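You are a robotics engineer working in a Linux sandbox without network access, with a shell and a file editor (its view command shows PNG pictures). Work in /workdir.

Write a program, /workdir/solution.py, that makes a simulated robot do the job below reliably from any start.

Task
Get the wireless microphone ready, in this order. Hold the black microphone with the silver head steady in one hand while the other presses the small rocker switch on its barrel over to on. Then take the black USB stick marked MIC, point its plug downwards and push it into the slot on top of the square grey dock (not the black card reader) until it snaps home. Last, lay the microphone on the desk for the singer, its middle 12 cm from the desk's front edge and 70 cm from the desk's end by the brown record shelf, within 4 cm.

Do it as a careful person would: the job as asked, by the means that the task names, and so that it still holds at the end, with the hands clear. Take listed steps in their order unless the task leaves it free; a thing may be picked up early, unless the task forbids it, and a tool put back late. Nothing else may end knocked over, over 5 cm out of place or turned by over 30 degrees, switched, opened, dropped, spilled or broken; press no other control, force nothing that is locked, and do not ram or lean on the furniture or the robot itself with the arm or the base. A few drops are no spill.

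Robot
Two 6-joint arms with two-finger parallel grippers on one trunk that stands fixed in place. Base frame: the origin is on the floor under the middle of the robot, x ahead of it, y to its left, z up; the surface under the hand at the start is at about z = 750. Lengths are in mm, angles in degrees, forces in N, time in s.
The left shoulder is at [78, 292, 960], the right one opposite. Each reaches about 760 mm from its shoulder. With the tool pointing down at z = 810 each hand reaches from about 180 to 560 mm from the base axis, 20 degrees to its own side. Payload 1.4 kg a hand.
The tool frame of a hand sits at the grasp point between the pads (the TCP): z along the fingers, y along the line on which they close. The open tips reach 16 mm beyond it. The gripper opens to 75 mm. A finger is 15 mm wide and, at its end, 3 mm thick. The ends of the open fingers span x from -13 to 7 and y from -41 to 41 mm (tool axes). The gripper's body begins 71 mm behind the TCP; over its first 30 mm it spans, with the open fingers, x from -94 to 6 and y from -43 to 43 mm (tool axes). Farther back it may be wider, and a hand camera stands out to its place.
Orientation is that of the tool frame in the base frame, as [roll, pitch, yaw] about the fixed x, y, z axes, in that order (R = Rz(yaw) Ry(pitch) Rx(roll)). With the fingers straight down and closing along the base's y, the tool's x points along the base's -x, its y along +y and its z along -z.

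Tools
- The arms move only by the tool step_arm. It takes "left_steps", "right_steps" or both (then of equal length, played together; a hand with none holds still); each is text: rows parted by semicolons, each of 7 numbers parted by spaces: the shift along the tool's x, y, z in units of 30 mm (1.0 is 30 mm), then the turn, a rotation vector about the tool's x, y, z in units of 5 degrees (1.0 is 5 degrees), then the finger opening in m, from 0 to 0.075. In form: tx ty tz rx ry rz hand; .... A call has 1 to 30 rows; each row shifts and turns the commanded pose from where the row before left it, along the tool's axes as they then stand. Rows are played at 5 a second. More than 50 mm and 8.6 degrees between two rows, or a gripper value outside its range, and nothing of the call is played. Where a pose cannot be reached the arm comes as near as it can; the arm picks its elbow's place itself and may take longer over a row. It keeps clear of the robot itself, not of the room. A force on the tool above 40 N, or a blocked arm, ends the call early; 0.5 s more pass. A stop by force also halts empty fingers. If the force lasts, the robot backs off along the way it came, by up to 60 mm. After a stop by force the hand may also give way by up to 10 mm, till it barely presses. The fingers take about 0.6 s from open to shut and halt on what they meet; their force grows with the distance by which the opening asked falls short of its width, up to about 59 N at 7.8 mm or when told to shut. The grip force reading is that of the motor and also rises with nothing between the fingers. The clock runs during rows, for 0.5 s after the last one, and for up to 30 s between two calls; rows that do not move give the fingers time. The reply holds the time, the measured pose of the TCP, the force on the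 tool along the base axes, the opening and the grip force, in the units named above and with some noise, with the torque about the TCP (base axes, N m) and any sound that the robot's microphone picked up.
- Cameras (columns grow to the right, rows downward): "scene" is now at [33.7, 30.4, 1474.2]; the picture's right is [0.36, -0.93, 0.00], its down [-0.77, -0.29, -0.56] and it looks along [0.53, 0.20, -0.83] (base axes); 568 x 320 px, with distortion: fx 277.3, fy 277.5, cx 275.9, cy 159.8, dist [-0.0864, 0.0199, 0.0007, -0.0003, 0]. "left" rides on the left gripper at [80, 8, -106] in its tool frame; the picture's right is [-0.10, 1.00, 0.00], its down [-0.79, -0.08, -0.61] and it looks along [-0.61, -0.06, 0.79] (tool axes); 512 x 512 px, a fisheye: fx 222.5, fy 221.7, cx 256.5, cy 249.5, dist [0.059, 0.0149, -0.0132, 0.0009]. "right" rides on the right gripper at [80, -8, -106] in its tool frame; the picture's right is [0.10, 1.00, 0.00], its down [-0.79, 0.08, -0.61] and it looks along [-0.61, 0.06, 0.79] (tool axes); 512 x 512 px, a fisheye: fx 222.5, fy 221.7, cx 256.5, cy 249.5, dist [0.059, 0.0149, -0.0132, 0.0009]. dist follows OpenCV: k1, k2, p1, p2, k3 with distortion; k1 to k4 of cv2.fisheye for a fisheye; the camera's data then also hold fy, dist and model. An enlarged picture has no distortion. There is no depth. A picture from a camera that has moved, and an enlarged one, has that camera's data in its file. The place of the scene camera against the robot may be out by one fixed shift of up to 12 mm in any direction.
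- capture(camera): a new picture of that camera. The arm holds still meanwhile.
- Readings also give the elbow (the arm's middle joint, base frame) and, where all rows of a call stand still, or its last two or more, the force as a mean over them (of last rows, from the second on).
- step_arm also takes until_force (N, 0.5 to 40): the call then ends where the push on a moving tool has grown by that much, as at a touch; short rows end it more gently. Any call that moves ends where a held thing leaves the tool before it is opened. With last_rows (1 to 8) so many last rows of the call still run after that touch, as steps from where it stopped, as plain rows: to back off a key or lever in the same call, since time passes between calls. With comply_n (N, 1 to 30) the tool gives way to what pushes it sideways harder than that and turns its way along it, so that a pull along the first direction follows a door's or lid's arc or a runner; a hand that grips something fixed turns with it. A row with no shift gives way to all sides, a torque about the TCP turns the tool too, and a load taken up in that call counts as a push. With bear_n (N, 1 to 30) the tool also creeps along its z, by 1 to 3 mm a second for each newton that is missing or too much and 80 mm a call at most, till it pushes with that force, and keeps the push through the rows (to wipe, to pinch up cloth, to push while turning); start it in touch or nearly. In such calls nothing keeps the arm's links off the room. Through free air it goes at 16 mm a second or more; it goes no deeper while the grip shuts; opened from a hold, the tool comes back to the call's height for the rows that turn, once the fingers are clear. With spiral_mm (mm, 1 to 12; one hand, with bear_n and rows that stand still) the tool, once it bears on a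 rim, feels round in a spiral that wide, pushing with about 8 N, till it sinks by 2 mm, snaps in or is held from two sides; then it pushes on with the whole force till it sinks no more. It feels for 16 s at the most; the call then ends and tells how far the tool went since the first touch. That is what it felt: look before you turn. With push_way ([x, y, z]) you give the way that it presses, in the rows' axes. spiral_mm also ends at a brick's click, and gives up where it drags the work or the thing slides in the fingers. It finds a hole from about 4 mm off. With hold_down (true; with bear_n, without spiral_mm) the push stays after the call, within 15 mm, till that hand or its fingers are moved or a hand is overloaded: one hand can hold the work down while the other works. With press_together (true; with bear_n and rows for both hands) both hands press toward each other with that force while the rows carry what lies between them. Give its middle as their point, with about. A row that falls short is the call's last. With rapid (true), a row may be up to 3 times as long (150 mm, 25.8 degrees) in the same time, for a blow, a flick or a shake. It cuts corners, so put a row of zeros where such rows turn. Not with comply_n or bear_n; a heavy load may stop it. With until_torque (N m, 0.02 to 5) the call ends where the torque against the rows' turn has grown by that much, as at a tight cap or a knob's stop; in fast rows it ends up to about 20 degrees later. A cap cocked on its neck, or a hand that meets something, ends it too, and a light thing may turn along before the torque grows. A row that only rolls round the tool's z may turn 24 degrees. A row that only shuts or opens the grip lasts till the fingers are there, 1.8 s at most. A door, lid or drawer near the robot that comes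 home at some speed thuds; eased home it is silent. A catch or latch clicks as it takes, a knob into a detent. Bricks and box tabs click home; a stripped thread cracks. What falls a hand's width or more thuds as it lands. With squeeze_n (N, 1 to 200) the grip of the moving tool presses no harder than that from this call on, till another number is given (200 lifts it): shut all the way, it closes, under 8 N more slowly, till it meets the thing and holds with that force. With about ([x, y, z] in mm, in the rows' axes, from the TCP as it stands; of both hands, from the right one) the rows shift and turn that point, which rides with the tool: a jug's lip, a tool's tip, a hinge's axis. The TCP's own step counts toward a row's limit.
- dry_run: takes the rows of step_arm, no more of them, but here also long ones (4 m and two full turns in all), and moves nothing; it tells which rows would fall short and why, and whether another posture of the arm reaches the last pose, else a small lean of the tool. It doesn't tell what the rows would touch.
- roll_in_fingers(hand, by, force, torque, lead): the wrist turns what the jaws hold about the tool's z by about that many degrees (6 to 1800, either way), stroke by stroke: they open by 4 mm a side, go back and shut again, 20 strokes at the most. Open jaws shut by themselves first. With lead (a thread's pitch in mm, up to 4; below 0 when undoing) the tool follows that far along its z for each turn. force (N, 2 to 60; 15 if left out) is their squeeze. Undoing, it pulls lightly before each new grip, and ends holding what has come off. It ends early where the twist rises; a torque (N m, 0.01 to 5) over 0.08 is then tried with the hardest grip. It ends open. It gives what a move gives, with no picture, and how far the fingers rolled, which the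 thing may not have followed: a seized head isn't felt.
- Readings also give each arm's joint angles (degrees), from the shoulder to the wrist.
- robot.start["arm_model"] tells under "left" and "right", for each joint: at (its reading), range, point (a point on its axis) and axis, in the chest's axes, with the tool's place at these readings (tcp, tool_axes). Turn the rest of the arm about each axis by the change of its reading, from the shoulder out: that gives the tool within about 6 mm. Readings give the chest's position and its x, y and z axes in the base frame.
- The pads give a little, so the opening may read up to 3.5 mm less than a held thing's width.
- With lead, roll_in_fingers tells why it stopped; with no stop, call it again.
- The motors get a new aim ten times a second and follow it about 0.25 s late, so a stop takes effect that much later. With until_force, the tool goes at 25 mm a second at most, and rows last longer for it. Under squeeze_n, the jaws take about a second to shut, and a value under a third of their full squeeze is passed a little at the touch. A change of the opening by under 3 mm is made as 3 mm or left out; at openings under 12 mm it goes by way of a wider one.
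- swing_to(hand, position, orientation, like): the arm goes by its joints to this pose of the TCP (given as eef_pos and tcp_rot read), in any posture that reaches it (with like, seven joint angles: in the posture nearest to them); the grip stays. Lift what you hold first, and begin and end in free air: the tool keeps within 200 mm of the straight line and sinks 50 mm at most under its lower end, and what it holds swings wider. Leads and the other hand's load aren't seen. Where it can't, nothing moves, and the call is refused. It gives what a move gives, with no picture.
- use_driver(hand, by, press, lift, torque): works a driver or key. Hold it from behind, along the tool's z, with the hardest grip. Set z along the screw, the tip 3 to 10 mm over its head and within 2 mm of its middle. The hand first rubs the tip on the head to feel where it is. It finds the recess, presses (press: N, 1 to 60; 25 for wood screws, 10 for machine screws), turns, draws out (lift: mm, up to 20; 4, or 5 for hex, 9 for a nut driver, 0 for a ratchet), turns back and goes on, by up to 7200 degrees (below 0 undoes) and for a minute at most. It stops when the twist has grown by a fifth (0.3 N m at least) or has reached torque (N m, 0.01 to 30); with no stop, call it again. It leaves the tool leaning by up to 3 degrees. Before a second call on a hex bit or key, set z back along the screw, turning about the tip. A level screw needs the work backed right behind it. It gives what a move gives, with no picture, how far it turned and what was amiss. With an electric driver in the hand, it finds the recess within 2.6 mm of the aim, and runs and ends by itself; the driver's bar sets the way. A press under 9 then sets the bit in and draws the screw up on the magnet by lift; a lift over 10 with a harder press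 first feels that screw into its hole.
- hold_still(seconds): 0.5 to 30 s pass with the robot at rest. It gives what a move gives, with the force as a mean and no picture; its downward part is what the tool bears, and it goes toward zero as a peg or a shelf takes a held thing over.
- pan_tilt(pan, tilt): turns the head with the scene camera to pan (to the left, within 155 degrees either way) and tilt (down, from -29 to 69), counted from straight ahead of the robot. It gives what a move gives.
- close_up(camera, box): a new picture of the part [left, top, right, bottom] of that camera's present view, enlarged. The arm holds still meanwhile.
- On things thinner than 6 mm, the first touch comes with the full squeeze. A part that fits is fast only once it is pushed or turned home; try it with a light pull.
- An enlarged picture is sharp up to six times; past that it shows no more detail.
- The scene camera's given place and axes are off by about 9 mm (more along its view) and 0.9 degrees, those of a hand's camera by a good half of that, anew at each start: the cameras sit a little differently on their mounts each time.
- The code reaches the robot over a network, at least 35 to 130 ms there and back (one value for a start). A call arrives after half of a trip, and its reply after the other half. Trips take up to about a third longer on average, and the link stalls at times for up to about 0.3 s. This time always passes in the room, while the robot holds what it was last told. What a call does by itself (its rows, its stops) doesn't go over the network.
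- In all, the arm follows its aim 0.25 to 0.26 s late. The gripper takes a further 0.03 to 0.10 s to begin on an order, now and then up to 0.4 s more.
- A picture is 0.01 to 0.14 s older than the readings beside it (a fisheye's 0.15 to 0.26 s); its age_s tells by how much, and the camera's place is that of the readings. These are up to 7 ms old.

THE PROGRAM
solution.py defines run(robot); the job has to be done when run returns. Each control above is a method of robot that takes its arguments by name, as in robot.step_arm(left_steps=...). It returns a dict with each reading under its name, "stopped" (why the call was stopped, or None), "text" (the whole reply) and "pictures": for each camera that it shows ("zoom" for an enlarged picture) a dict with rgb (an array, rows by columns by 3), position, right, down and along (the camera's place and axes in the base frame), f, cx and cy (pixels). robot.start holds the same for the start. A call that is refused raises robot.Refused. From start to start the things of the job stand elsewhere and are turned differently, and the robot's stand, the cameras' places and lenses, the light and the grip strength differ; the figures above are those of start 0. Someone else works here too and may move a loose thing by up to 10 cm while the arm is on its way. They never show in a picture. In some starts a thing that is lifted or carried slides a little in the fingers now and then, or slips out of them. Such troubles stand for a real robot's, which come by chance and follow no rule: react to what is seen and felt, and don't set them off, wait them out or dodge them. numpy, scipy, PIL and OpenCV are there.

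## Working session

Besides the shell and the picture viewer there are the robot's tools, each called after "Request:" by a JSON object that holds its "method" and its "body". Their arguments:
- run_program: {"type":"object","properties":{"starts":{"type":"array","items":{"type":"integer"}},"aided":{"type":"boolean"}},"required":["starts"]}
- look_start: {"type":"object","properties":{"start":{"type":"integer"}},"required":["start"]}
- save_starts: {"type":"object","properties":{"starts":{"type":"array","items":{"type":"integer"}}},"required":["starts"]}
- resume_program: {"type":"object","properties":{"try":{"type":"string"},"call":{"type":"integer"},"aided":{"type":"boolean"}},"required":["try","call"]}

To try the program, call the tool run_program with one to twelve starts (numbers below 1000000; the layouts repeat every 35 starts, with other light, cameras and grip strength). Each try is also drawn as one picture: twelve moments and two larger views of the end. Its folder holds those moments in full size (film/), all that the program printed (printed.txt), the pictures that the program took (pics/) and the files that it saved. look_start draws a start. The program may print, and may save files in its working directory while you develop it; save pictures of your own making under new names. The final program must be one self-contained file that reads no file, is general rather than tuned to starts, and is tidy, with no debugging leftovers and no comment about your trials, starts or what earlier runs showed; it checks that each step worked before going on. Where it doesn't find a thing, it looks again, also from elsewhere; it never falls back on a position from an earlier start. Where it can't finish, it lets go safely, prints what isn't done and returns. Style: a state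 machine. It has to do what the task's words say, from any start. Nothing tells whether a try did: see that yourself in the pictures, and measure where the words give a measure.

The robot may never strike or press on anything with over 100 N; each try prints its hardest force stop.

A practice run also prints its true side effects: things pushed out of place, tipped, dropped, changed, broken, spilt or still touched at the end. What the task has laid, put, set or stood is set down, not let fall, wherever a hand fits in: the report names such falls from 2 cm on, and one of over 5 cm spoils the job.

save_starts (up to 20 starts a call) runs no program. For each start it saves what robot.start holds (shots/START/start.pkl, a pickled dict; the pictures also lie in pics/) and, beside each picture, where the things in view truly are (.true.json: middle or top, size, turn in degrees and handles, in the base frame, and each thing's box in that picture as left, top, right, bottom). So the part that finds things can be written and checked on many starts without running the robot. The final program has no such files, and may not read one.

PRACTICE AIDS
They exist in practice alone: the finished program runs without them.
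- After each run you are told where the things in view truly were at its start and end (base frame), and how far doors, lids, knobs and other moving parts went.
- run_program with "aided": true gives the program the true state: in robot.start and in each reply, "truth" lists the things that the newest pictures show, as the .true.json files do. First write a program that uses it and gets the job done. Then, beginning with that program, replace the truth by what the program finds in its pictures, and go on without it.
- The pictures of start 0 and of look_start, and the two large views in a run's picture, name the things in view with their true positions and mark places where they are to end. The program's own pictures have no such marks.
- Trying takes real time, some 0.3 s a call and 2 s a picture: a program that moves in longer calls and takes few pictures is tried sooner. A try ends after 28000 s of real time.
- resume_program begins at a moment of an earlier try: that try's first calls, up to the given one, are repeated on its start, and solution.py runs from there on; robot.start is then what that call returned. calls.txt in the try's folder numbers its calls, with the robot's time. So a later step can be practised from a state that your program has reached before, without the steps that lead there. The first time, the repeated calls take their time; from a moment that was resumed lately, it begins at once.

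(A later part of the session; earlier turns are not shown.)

```bash
cd /workdir && ls && wc -l src/* && cat dev/build.sh
```

```text
__pycache__
dev
pics
runs
shots
solution.py
src
src_ctx10a
src_ctx11a
src_ctx9a
start0
  166 src/p1_geometry.py
  235 src/p2_vision.py
  221 src/p3_things.py
  349 src/p4_arm.py
  241 src/p5_plans.py
  534 src/p6_job.py
 1746 total
#!/bin/bash
# build.sh [experiment.py] -> solution.py with debug hooks;  build.sh final -> tidy program; build.sh resume RUN N [experiment.py]
cd /workdir
if [ "$1" = final ]; then cat src/p*.py | grep -vE '^\s*(say|tr|peek)\(' > solution.py
elif [ "$1" = resume ]; then R=$(ls -d /workdir/runs/$2*|head -1); (cat src/p*.py ${4:+dev/$4}; echo "RESUME='$R/snap$3.pkl'"; cat dev/debug.py) > solution.py; basename $R; grep "== snap $3 " $R/log.txt
else cat src/p*.py ${1:+dev/$1} dev/debug.py > solution.py; fi
python3 -m py_compile solution.py
```

```bash
cd /workdir && cat src/p6*
```

```text
# ---------------------------------------------------------------- the job

HEAD_POSES = (3, 54), (-10, 50), (14, 58)
PRESS_AIMS = (0, 0), (-1.5, -2), (2, 0), (-1, 3)  # along and across the switch
PRESSING_GAP = 3  # if the lower fingertip misses the end of the switch, the other one lands on it
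SWITCH_LIKENESS, LEAST_LIKENESS, SURE_LIKENESS = 0.53, 0.7, 0.82
HIDDEN_ROLL, STROKE = 135, 36  # a rolling microphone stops where its switch meets the desk
MOST_SETBACKS = 12


class Job:
    """The state machine: each state is a method that does its step, checks it and names the next state."""

    def __init__(self, robot):
        self.link = Link(robot)
        self.left, self.right = Arm(self.link, "left"), Arm(self.link, "right")
        self.mic = Thing("microphone", MIC, MIC_BODY)
        self.stick = Thing("MIC stick", STICK, STICK_BODY)
        self.dock = Thing("dock", DOCK, DOCK_BODY)
        self.desk = self.goal = self.right_grip = self.press = self.corner = None
        self.clutter = Balls()
        self.switched = self.waiting = self.plugged = self.laid = False
        self.setbacks = self.blind_looks = self.roll_due = self.presses = self.levelings = self.entries = self.layings = 0
        self.laying_bias = np.zeros(3)

    # ---- helpers

    def obstacles(self, *but):
        """All that is in the way, but for these things and arms and what the arms hold."""
        but += tuple(arm.thing for arm in but if isinstance(arm, Arm))
        parts = [part for part in (self.mic, self.stick, self.dock, self.left, self.right) if part not in but]
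        return sum((part.balls() for part in parts), self.clutter + CHEST)

    def park(self, arm):
        if arm.reading.gap_to(PARKED[arm.side])[0] > 20:
            arm.travel(PARKED[arm.side].moved(arm.shift, arm.turn), self.obstacles(arm))

    def retreat(self, arm):
        """Takes an empty hand out of whatever it was doing."""
        arm.lead[:] = 0
        if arm.pose.p[2] < DESK + 200:
            with suppress(Setback):
                if arm.opening > 3:
                    arm.fingers(max(arm.asked_opening, min(arm.opening + 25, 75)))
                arm.move(arm.pose.moved(-30 * arm.pose.R[:, 2] + 35 * UP), within=20, tries=2)
        arm.forget_bearings()
        with suppress(Setback):
            self.park(arm)

    def find(self, thing, finder, whole, places, margin):
        """Looks closely at one place after the other; gives the view that shows the thing."""
        best, shown = LEAST_LIKENESS, None
        for place in places:
            view = View(self.link.enlarge("scene", whole, place[None], margin))
            pose, score = finder(view, place)
            say("find", thing.name, place, round(score, 2), pose and (pose.p, round(bearing(pose.R[:, 0])), round(roll_of(pose))))
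            if score > best:
                thing.place, best, shown = pose, score, view
            if best > SURE_LIKENESS:
                break
        if not shown:
            self.blind_looks += 1
            raise Setback(f"the {thing.name} is not in sight")
        return shown

    def pick(self, arm, thing, grip, opening, widths, height=30):
        goal = thing.pose @ grip
        arm.asked_opening = opening
        arm.travel(goal.moved((height + 45) * UP), self.obstacles(arm))
        arm.sight(thing, 50, 4)
        arm.move(goal.moved(height * UP), tries=2)
        arm.sight(thing, 12, 1)
        arm.move(goal.moved(18 * UP), step=10, tries=2)
        arm.touch_down(goal)
        say("touched", arm.shift, arm.turn, arm.pose @ TIP - goal @ TIP)
        arm.fingers(0)
        if not widths[0] < arm.opening < widths[1]:
            raise Setback(f"the {arm.side} hand has missed the {thing.name}")
        arm.take(thing)

    def set_down(self, arm, place, opening):
        """The desk takes the weight before the fingers open, and they open a little at first: round things roll."""
        goal = place @ arm.grip.inv()
        arm.move(goal.moved(10 * UP), step=6, tries=2)
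        arm.move(goal, step=3, within=3, tries=2)
        resting = arm.joints(goal)
        arm.send([tool_at(arm.side, resting + share * (arm.lead + arm.burden(resting))) for share in np.linspace(1, 0, 5)])
        arm.way[:] = arm.lead[:] = 0
        arm.thing.place = place
        arm.release(arm.opening + 4)
        arm.fingers(opening)
        arm.move(arm.pose.moved(70 * UP), within=15)

    def put_back(self, arm):
        place = plan_rest(arm.thing, self.obstacles(arm))
        raised = (lifted(place) if arm.thing is self.mic else place).moved(12 * UP)
        arm.move(arm.pose.moved(12 * UP), step=6, tries=1)
        arm.travel(raised @ arm.grip.inv(), self.obstacles(arm))
        self.set_down(arm, place, 60 if arm.thing is self.mic else 40)
        self.park(arm)

    def put_stick_down(self):
        """From the grip on its tail: the plug meets the desk first, and the stick pivots flat."""
        right, stick = self.right, self.stick
        tool = plan_putting_down(stick.place, right.hold, self.desk, self.obstacles(right))
        right.travel(tool.moved(35 * UP), self.obstacles(right))
        right.grip = right.hold
        self.set_down(right, tool @ right.hold, 40)
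        right.forget_bearings()
        self.park(right)

    def see_switch(self, doubt, twist, span):
        """The right hand takes its bearings from the held microphone, which can pivot in the pads, and from its switch.
        Tells how well the switch fits as off and as on."""
        left, right, mic = self.left, self.right, self.mic
        seen = right.observe(mic, doubt, twist, right.covers())
        left.hold = Pose(PAD, turn(mic.pose.way_to(seen)[1] @ left.pose.R * LEFT)) @ Pose(-PAD) @ left.hold
        right.adopt(seen, mic.pose)
        view = right.look((mic.pose @ (SWITCH - 8 * UP))[None], 30)
        view.boost(mic.pose @ SWITCH)
        (off, off_fit), (on, on_fit) = (find_switch(view, mic.pose, state, right.covers(), span) for state in (SWITCH_OFF, SWITCH_ON))
        if max(on_fit, off_fit) > (0.66 if span else 0.55):
            seen = on if on_fit > off_fit else off
            left.hold = left.hold @ Pose(R=turn(roll_of(mic.pose.inv() @ seen) * AHEAD))
            right.shift += mic.pose @ SWITCH - seen @ SWITCH
        return off_fit, on_fit

    def insist_on_switch(self, fits, least=-35, most=55):
        """A microphone that has slipped can lie with its switch turned away; it has to be rolled then."""
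        roll = roll_of(self.left.grip.inv() @ self.left.hold) if max(fits) > SWITCH_LIKENESS else HIDDEN_ROLL
        if not least < roll < most:
            self.roll_due = -roll
            raise Setback("the switch faces away")

    def over_switch(self, height):
        aside = PRESS_AIMS[self.presses % len(PRESS_AIMS)]
        return self.press.moved(self.mic.pose @ (PRESS_POINT + (*aside, height)) - self.press @ FINGER_END)

    def plug_in_dock(self):
        return self.dock.pose.inv() @ (self.stick.pose @ PLUG)

    def bear_down(self, steps):
        """Leads the stick through poses on the dock, each with a push into it; a more upright one, if the dock lies aslant."""
        right = self.right
        push = right.push(right.hold @ PLUG, -unit(self.dock.pose.R[:, 2] + UP))
        right.follow([right.joints(self.dock.pose @ stick @ right.hold.inv()) for stick, _ in steps], [force * push for _, force in steps])
        say("plug", self.plug_in_dock(), SEATED.way_to(self.dock.pose.inv() @ self.stick.pose)[1], right.shift)

    def see_plug(self):
        """Where the plug is against the slot."""
        self.right.sight(self.dock, 8, 1)
        say("seen", self.plug_in_dock())
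        return self.plug_in_dock()

    # ---- states

    def clear_hands(self):
        for arm in (self.right, self.left):
            if arm.pose.p[2] < DESK + 200:
                arm.move(arm.pose.moved((-30, 0, 70)), within=20)
            self.park(arm)
        return self.survey

    def survey(self):
        pan, tilt = HEAD_POSES[self.blind_looks % len(HEAD_POSES)]
        self.link.call("pan_tilt", pan=pan, tilt=tilt)
        self.link.call("hold_still", seconds=0.6)
        whole = View(self.link.call("capture", camera="scene")["pictures"]["scene"])
        desk = Desk(whole, self.desk and self.desk.corner)
        if not self.right.thing:
            view = self.find(self.mic, find_mic, whole, desk.spots(180, 34, 3, self.mic.place), 100)
            if not self.desk:
                self.goal = desk.corner @ (SINGERS_PLACE * magnification(view, self.mic.place))
                say("scale", magnification(view, self.mic.place))
        if not self.plugged:
            self.find(self.dock, find_dock, whole, desk.spots(70, 70, 7, self.dock.place, grey=True), 70)
        if self.right.thing:
            return self.aim_stick
        if not self.plugged:
            self.find(self.stick, find_stick, whole, desk.spots(50, 18, 8, self.stick.place), 40)
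        self.desk, self.clutter = desk, desk.clutter(self.mic.balls() + self.dock.balls() + self.stick.balls())
        say("goal", self.goal)
        if self.plugged:
            return self.check_place
        if not self.switched:
            return self.roll_mic if self.roll_due else self.gauge_cameras
        return self.level_dock if self.dock.pose.R[2, 2] < 0.97 and self.levelings < 2 else self.take_stick

    def gauge_cameras(self):
        for arm in (self.right, self.left):
            if arm.lens_shift is None:
                errors, arm.asked_opening = [], 66
                for swing in (0, 35, -35):
                    arm.travel(plan_gauging(arm.side, swing, self.desk, self.obstacles(arm)), self.obstacles(arm))
                    errors.append(arm.camera_error())
                    if errors[-1][0] > 0.85:
                        break
                _, arm.lens_shift = max(errors, key=lambda error: error[0])
                self.park(arm)
        return self.take_mic

    def take_mic(self):
        left, mic, obstacles = self.left, self.mic, self.obstacles(self.mic, self.left)
        along, best_lean, widths = (-15, 15, (29, 39)) if self.plugged else (-65, 45, (29, 32.5))  # the barrel tapers
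        grips = [(room_for("left", 60, obstacles, mic.pose @ mic_grip(lean, along)), lean) for lean in (45, 30, 15, 0)]
        room, lean = max(grips, key=lambda item: min(item[0], 10) - abs(item[1] - best_lean) / 30)
        say("mic grips", grips)
        if room < 0:
            raise Setback("the left hand does not reach the microphone")
        self.pick(left, mic, mic_grip(lean, along), 60, widths, 65)
        left.move(lifted(mic.place) @ left.grip.inv(), step=6, tries=3)
        return self.lay_mic if self.plugged else self.offer_mic

    def roll_mic(self):
        """The hand tilts to and fro about the barrel, shut one way and loose the other: let free, it would roll off."""
        left, mic, obstacles = self.left, self.mic, self.obstacles(self.mic, self.left)

        def tilted(angle, grip):
            return mic.place @ Pose(R=turn(angle * AHEAD)) @ grip

        grip = neck_grip(max((0, 15, 30, 45), key=lambda lean: min(12, *(
            room_for("left", 60, obstacles, tilted(angle, neck_grip(lean))) for angle in (0, STROKE))) - lean / 15))
        self.pick(left, mic, grip, 60, (31, 41), 65)
        loose, strokes = left.opening + 5, int(abs(self.roll_due) / STROKE) + 1
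        roll, self.roll_due = self.roll_due / strokes, 0
        left.release(0)
        for outward in (True, False) * strokes:
            shut = outward == (roll > 0)
            left.fingers(0 if shut else loose)
            if left.opening < 28:
                raise Setback("the left hand has lost the microphone")
            shares = np.linspace(0, 1, 8)[1:]
            left.follow([left.joints(tilted(abs(roll) * (share if outward else 1 - share), grip).moved(shut * 30 * share * (1 - share) * UP))
                         for share in shares])
            left.move(tilted(abs(roll) * outward, grip), step=3, within=2.5, tries=2)
            tr(self, f"stroke {outward} {shut}")
        left.fingers(loose)
        left.fingers(60)
        left.move(left.pose.moved(70 * UP), within=15)
        self.park(left)
        return self.survey

    def offer_mic(self):
        left, right = self.left, self.right
        offered, self.press = plan_press(self.mic.place, left.hold, self.desk, self.obstacles(left, right))
        left.move(offered @ left.hold.inv(), step=12, tries=3)
        left.relax()
        right.asked_opening = PRESSING_GAP
        right.travel(self.press.moved(60 * UP), self.obstacles(right))
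        right.sight(self.mic, 70, 5)
        off_fit, on_fit = self.see_switch(25, 3, 120)
        self.switched = on_fit > max(off_fit + 0.2, LEAST_LIKENESS)
        if self.switched:
            return self.return_mic
        self.insist_on_switch((off_fit, on_fit))
        return self.press_switch

    def press_switch(self):
        left, right = self.left, self.right
        fits = []
        for doubt, height, span in ((20, 25, 24), (10, 9, 0)):
            right.move(self.over_switch(height), step=6, tries=3)
            fits += self.see_switch(doubt, doubt / 8, span)
        self.insist_on_switch(fits)
        right.trim(FINGER_END, self.over_switch(6) @ FINGER_END, 1.2, tries=4)
        say("tip", self.mic.pose.inv() @ (right.pose @ FINGER_END) - PRESS_POINT)
        self.link.sounds = ""
        right.follow([right.joints(self.over_switch(height)) for height in (4, 2, 0, -1)])
        holding, touching = joints_for("left", left.aim), joints_for("right", right.aim)

        def squeeze(*pushes):
            """Both hands share the push. It goes into the switch and toward its end, which both help to tip it."""
            forces = [self.mic.pose.R @ (along, 0, -into) for into, along in pushes]
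            self.link.play({right: [tool_at("right", touching + right.push(FINGER_END, force)) for force in forces],
                            left: [tool_at("left", holding - left.push(left.hold @ PRESS_POINT, force)) for force in forces]})

        for push in (0.7, 0.2), (1.2, 0.7), (1.6, 1.3), (2.0, 1.9), (2.5, 2.4):
            squeeze(push, push)
            if "click" in self.link.sounds:
                break
        tr(self, f"pressed {push}", "right")
        squeeze(np.divide(push, 2), (0, 0))
        right.move(self.over_switch(40), step=8, tries=2)
        off_fit, on_fit = self.see_switch(25, 7, 24)
        self.switched = on_fit > off_fit + (0 if "click" in self.link.sounds else 0.2)
        self.presses += 1
        if not self.switched and self.presses % len(PRESS_AIMS) == 0:
            self.insist_on_switch(fits, -25, 25)
            raise Setback("the switch has not gone over")
        return self.return_mic if self.switched else self.press_switch

    def return_mic(self):
        left, right = self.left, self.right
        right.move(right.pose.moved(50 * UP), within=15)
        right.forget_bearings()
        self.park(right)
        self.put_back(left)
        return self.survey

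    def level_dock(self):
        """A dock that lies aslant on something would rock under the plug: two fingers hook its high side and draw it off."""
        right, dock = self.right, self.dock
        downhill = unit(dock.pose.R[:, 2] * [1, 1, 0])

        def hook(behind, height):
            return leaning(-UP, downhill, 48, TIP, dock.pose.p * [1, 1, 0] - behind * downhill + (DESK + height) * UP)

        self.levelings += 1
        right.asked_opening = 26
        if room_for("right", 26, self.obstacles(right, dock), hook(68, 38)) < 0:
            return self.take_stick
        right.travel(hook(35, 125), self.obstacles(right))
        right.sight(dock, 50, 5)
        right.move(hook(55, 75), tries=2)
        right.sight(dock, 12, 1.5)
        right.move(hook(68, 38), step=6, tries=2)
        right.move(hook(18, 33), step=3, tries=1)
        self.retreat(right)
        return self.survey

    def take_stick(self):
        stick, obstacles = self.stick, self.obstacles(self.stick, self.left, self.right)
        up = round(roll_of(stick.pose) / 90) * 90
        up = 180 if up == -180 else up
        widths = (4, 12) if up % 180 else (14, 22)
        _, side, lean = plan_insertion(self.dock.pose, obstacles, up)[0]
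        self.right_grip = tail_grip(side, lean)
        taker, grip = (self.right, desk_grip(up, 1, STEEP - 90, -5)) if side == up else (self.left, desk_grip(up, -1, 5, 4))
        say("insertion", _, side, lean, "room", room_for(taker.side, 40, obstacles, stick.pose @ grip))
        if room_for(taker.side, 40, obstacles, stick.pose @ grip) > 8:
            self.pick(taker, stick, grip, 40, widths)
            taker.move(taker.pose.moved(30 * UP), step=10, within=8)
            return self.aim_stick if taker is self.right else self.hand_over
        moves = []
        for arm in (self.left, self.right):
            for camera in (-1, 1):
                room, hold = max(((room_for(arm.side, 40, obstacles, stick.pose @ hold) - lean / 9, hold) for lean in (0, 15, 30)
                                  for hold in [desk_grip(up, camera, lean, -6)]), key=lambda item: item[0])
                if room > 0:
                    merit, pose = plan_move(stick.pose, arm.side, hold, (taker.side, grip), self.desk, obstacles)
                    moves.append((min(room, merit), arm, hold, pose))
        if not moves:
            raise Setback("neither hand reaches the MIC stick")
        _, arm, hold, pose = max(moves, key=lambda move: move[0])
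        say("move stick", _, arm.side, stick.pose.way_to(pose))
        self.pick(arm, stick, hold, 40, widths)
        arm.move(arm.pose.moved(15 * UP), step=8, within=6)
        arm.travel(pose.moved(15 * UP) @ arm.grip.inv(), self.obstacles(arm))
        self.set_down(arm, pose, 40)
        self.park(arm)
        return self.survey

    def hand_over(self):
        """The left hand offers the stick, and the right one closes in on its tail."""
        left, right, stick = self.left, self.right, self.stick
        left.forget_bearings()
        left.gauge_hold(8)
        for _ in range(3):
            planned = left.hold
            offered = plan_handover(planned.inv(), self.right_grip, self.desk, self.obstacles(left, right))
            left.travel(offered @ planned.inv(), self.obstacles(left))
            left.relax()
            left.gauge_hold(6)
            if planned.gap_to(left.hold)[1] < 8:
                break
        else:
            raise Setback("the MIC stick keeps turning in the left hand")
        right.asked_opening = 54
        goal = stick.pose @ self.right_grip
        right.travel(goal.moved(-STAND_OFF * goal.R[:, 2]), self.obstacles(right))
        for doubt, back in ((31, 25), (14, 6), (9, 0)):
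            if not left.guide(right, doubt) and doubt > 30:
                raise Setback("the hands do not see each other")
            right.move(goal.moved(-back * goal.R[:, 2]), step=8, within=2.5, tries=3)
        right.fingers(0)
        if right.opening < 4:
            raise Setback("the right hand has missed the MIC stick")
        right.take(stick)
        left.release(40)
        left.move(left.pose.moved(-60 * left.pose.R[:, 2]), within=15)
        self.park(left)
        return self.aim_stick

    def aim_stick(self):
        right, dock = self.right, self.dock
        right.travel(plan_gauging("right", 0, self.desk, self.obstacles(right)), self.obstacles(right))
        right.gauge_hold(10)
        right.travel(dock.pose @ SEATED.moved(67 * UP) @ right.hold.inv(), self.obstacles(right))
        right.sight(dock, 50, 5)
        right.move(dock.pose @ SEATED.moved(37 * UP) @ right.hold.inv(), step=8, tries=2)
        right.sight(dock, 12, 1.5)
        right.gauge_hold(6)
        return self.enter_slot

    def enter_slot(self):
        """A corner of the tilted plug is drawn over the dock till it drops into the slot."""
        right, dock = self.right, self.dock
        corners = plan_corners(right.reading @ right.pose.inv() @ dock.pose, right.hold, self.obstacles(right, dock))
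        corner = self.corner = corners[self.entries // 2 % len(corners)]
        say("corners", *corners)
        self.entries += 1
        way = np.sign(corner)
        start = way * (-4, -3, 0)
        right.move(dock.pose @ entering(corner, 1, start + 9 * UP) @ right.hold.inv(), step=5, within=3, tries=2)
        right.gauge_hold(3)
        if np.linalg.norm((self.see_plug() - start)[:2]) > 2:
            right.move(dock.pose @ entering(corner, 1, start + 7 * UP) @ right.hold.inv(), step=3, tries=1)
            self.see_plug()
        self.bear_down([(entering(corner, 1, start + height * UP), force) for height, force in ((5, 0), (3, 0), (2, 0.1), (1, 0.5), (0, 0.8))])
        top, last = -9, 99
        for drag in range(7):
            plug = self.see_plug()
            sinking, last = 2.6 < plug[2] < last - 0.7, plug[2]
            top = max(top, 2.3 if sinking else plug[2])
            if plug[2] < max(top - 1.9, -1.5) and np.all(np.abs(plug[:2]) < (2.8, 1.8)):
                return self.straighten
            if drag == 6 or (plug * way).max() > 4.5:
                return self.withdraw_plug
            pull = (way * min(2 + 2 * drag, 9) + np.clip(-plug, -6, 6) * (1, 1, 0)) * (0.2 if sinking else 1)
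            self.bear_down([(entering(corner, 1, plug + share * pull - 2.5 * UP), 1 + 0.1 * drag) for share in (0.4, 0.7, 0.85, 1)])

    def withdraw_plug(self):
        right = self.right
        right.move(right.pose.moved(-(12 - self.plug_in_dock()[2]) * self.stick.pose.R[:, 0]), step=3, tries=3)
        if self.entries % 6 == 0:
            raise Setback("the plug does not go into the slot")
        right.sight(self.dock, 15, 2)
        if self.entries % 2:
            return self.enter_slot
        right.move(right.pose.moved(30 * UP), within=10)
        return self.aim_stick

    def straighten(self):
        """The corner is kept against the slot's walls while the stick comes upright and sinks."""
        place = self.plug_in_dock()
        for shares in np.linspace(11 / 12, 0, 12).reshape(3, 4):
            place[2] = self.plug_in_dock()[2] - 1
            self.bear_down([(entering(self.corner, share, place + 3 * share * np.sign(self.corner)), 1.3) for share in shares])
        self.bear_down([(entering(self.corner, 0, self.plug_in_dock()), force) for force in (2, 2.5, 3)])
        self.right.sight(self.dock, 12, 2)
        say("upright", self.plug_in_dock())
        return self.push_home if self.plug_in_dock()[2] < -2 else self.withdraw_plug

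    def push_home(self):
        """Each push rises and falls within one call, so that the soft arm is never left straining."""
        self.link.sounds = ""
        upright = entering(self.corner, 0, self.plug_in_dock())
        for peak in (11, 14, 17, 20, 24, 28, 32):
            self.bear_down([(upright, 2 + share * (peak - 2)) for share in (0.25, 0.5, 0.7, 0.85, 1, 1, 0.7, 0.4, 0.15, 0)])
            if "snap" in self.link.sounds or peak == 14 and self.see_plug()[2] > -6:
                break
        self.bear_down([(entering(self.corner, 0, self.plug_in_dock()), force) for force in (1, 0.5)])
        return self.leave_stick if "snap" in self.link.sounds else self.withdraw_plug

    def leave_stick(self):
        right = self.right
        right.relax()
        self.plugged, self.stick.place = True, self.dock.pose @ SEATED
        right.release(36)
        right.move(right.pose.moved(-25 * right.pose.R[:, 2] + 45 * UP), step=8, within=15)
        right.forget_bearings()
        self.park(right)
        return self.survey

    def check_place(self):
        miss = (self.goal - self.mic.pose.p) * [1, 1, 0]
        say("miss", miss)
        self.laid = self.layings > 0 and np.linalg.norm(miss) < 8 + 4 * self.layings
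        if self.laid or self.layings > 4:
            return None
        if self.layings > 1 and np.linalg.norm(miss) < 40:
            self.laying_bias += 0.7 * miss
        return self.take_mic

    def lay_mic(self):
        left, obstacles = self.left, self.obstacles(self.left)
        place = plan_laying(self.mic.place, left.grip, self.goal + self.laying_bias, self.desk, obstacles)
        left.travel(lifted(place) @ left.grip.inv(), obstacles)
        self.set_down(left, place, 60)
        self.layings += 1
        self.park(left)
        return self.survey

    def recover(self):
        """Frees the hands and looks again. A stick in the right hand first waits low over the desk; the next time it
        is put down, to be taken anew."""
        left, right = self.left, self.right
        for arm in (right, left):
            if arm.thing and arm.opening < 3:
                arm.release(0)
            if not arm.thing:
                self.retreat(arm)
        if left.thing:
            self.put_back(left)
        if right.thing:
            self.waiting = not self.waiting and self.setbacks <= MOST_SETBACKS
            with suppress(Setback):
                right.move(right.pose.moved(30 * UP), within=20, tries=2)
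            if self.waiting:
                right.travel(plan_waiting(right.hold, self.desk, self.obstacles(right)), self.obstacles(right))
                right.forget_bearings()
            else:
                self.put_stick_down()
        return self.survey

    def give_up(self):
        """What the hands still hold is put back, or else set down where it is."""
        with suppress(Setback):
            self.recover()
        for arm in (self.right, self.left):
            if arm.thing:
                with suppress(Setback):
                    arm.move(arm.pose.moved(-(arm.thing.balls().height() + 2) * UP), step=5, tries=2)
                with suppress(Setback):
                    arm.release(arm.opening + 4)
            self.retreat(arm)
        return None


def run(robot):
    job = Job(robot)
    state = job.clear_hands
    while state:
        try:
            state = state()
        except Setback as setback:
            print(f"{state.__name__}: {setback}")
            job.setbacks += 1
            state = job.recover if job.setbacks <= MOST_SETBACKS else job.give_up
    for done, step in ((job.switched, "switch the microphone on"), (job.plugged, "plug the MIC stick into the dock"),
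                       (job.laid, "lay the microphone at the singer's place")):
        print("done:" if done else "NOT done:", step)
```

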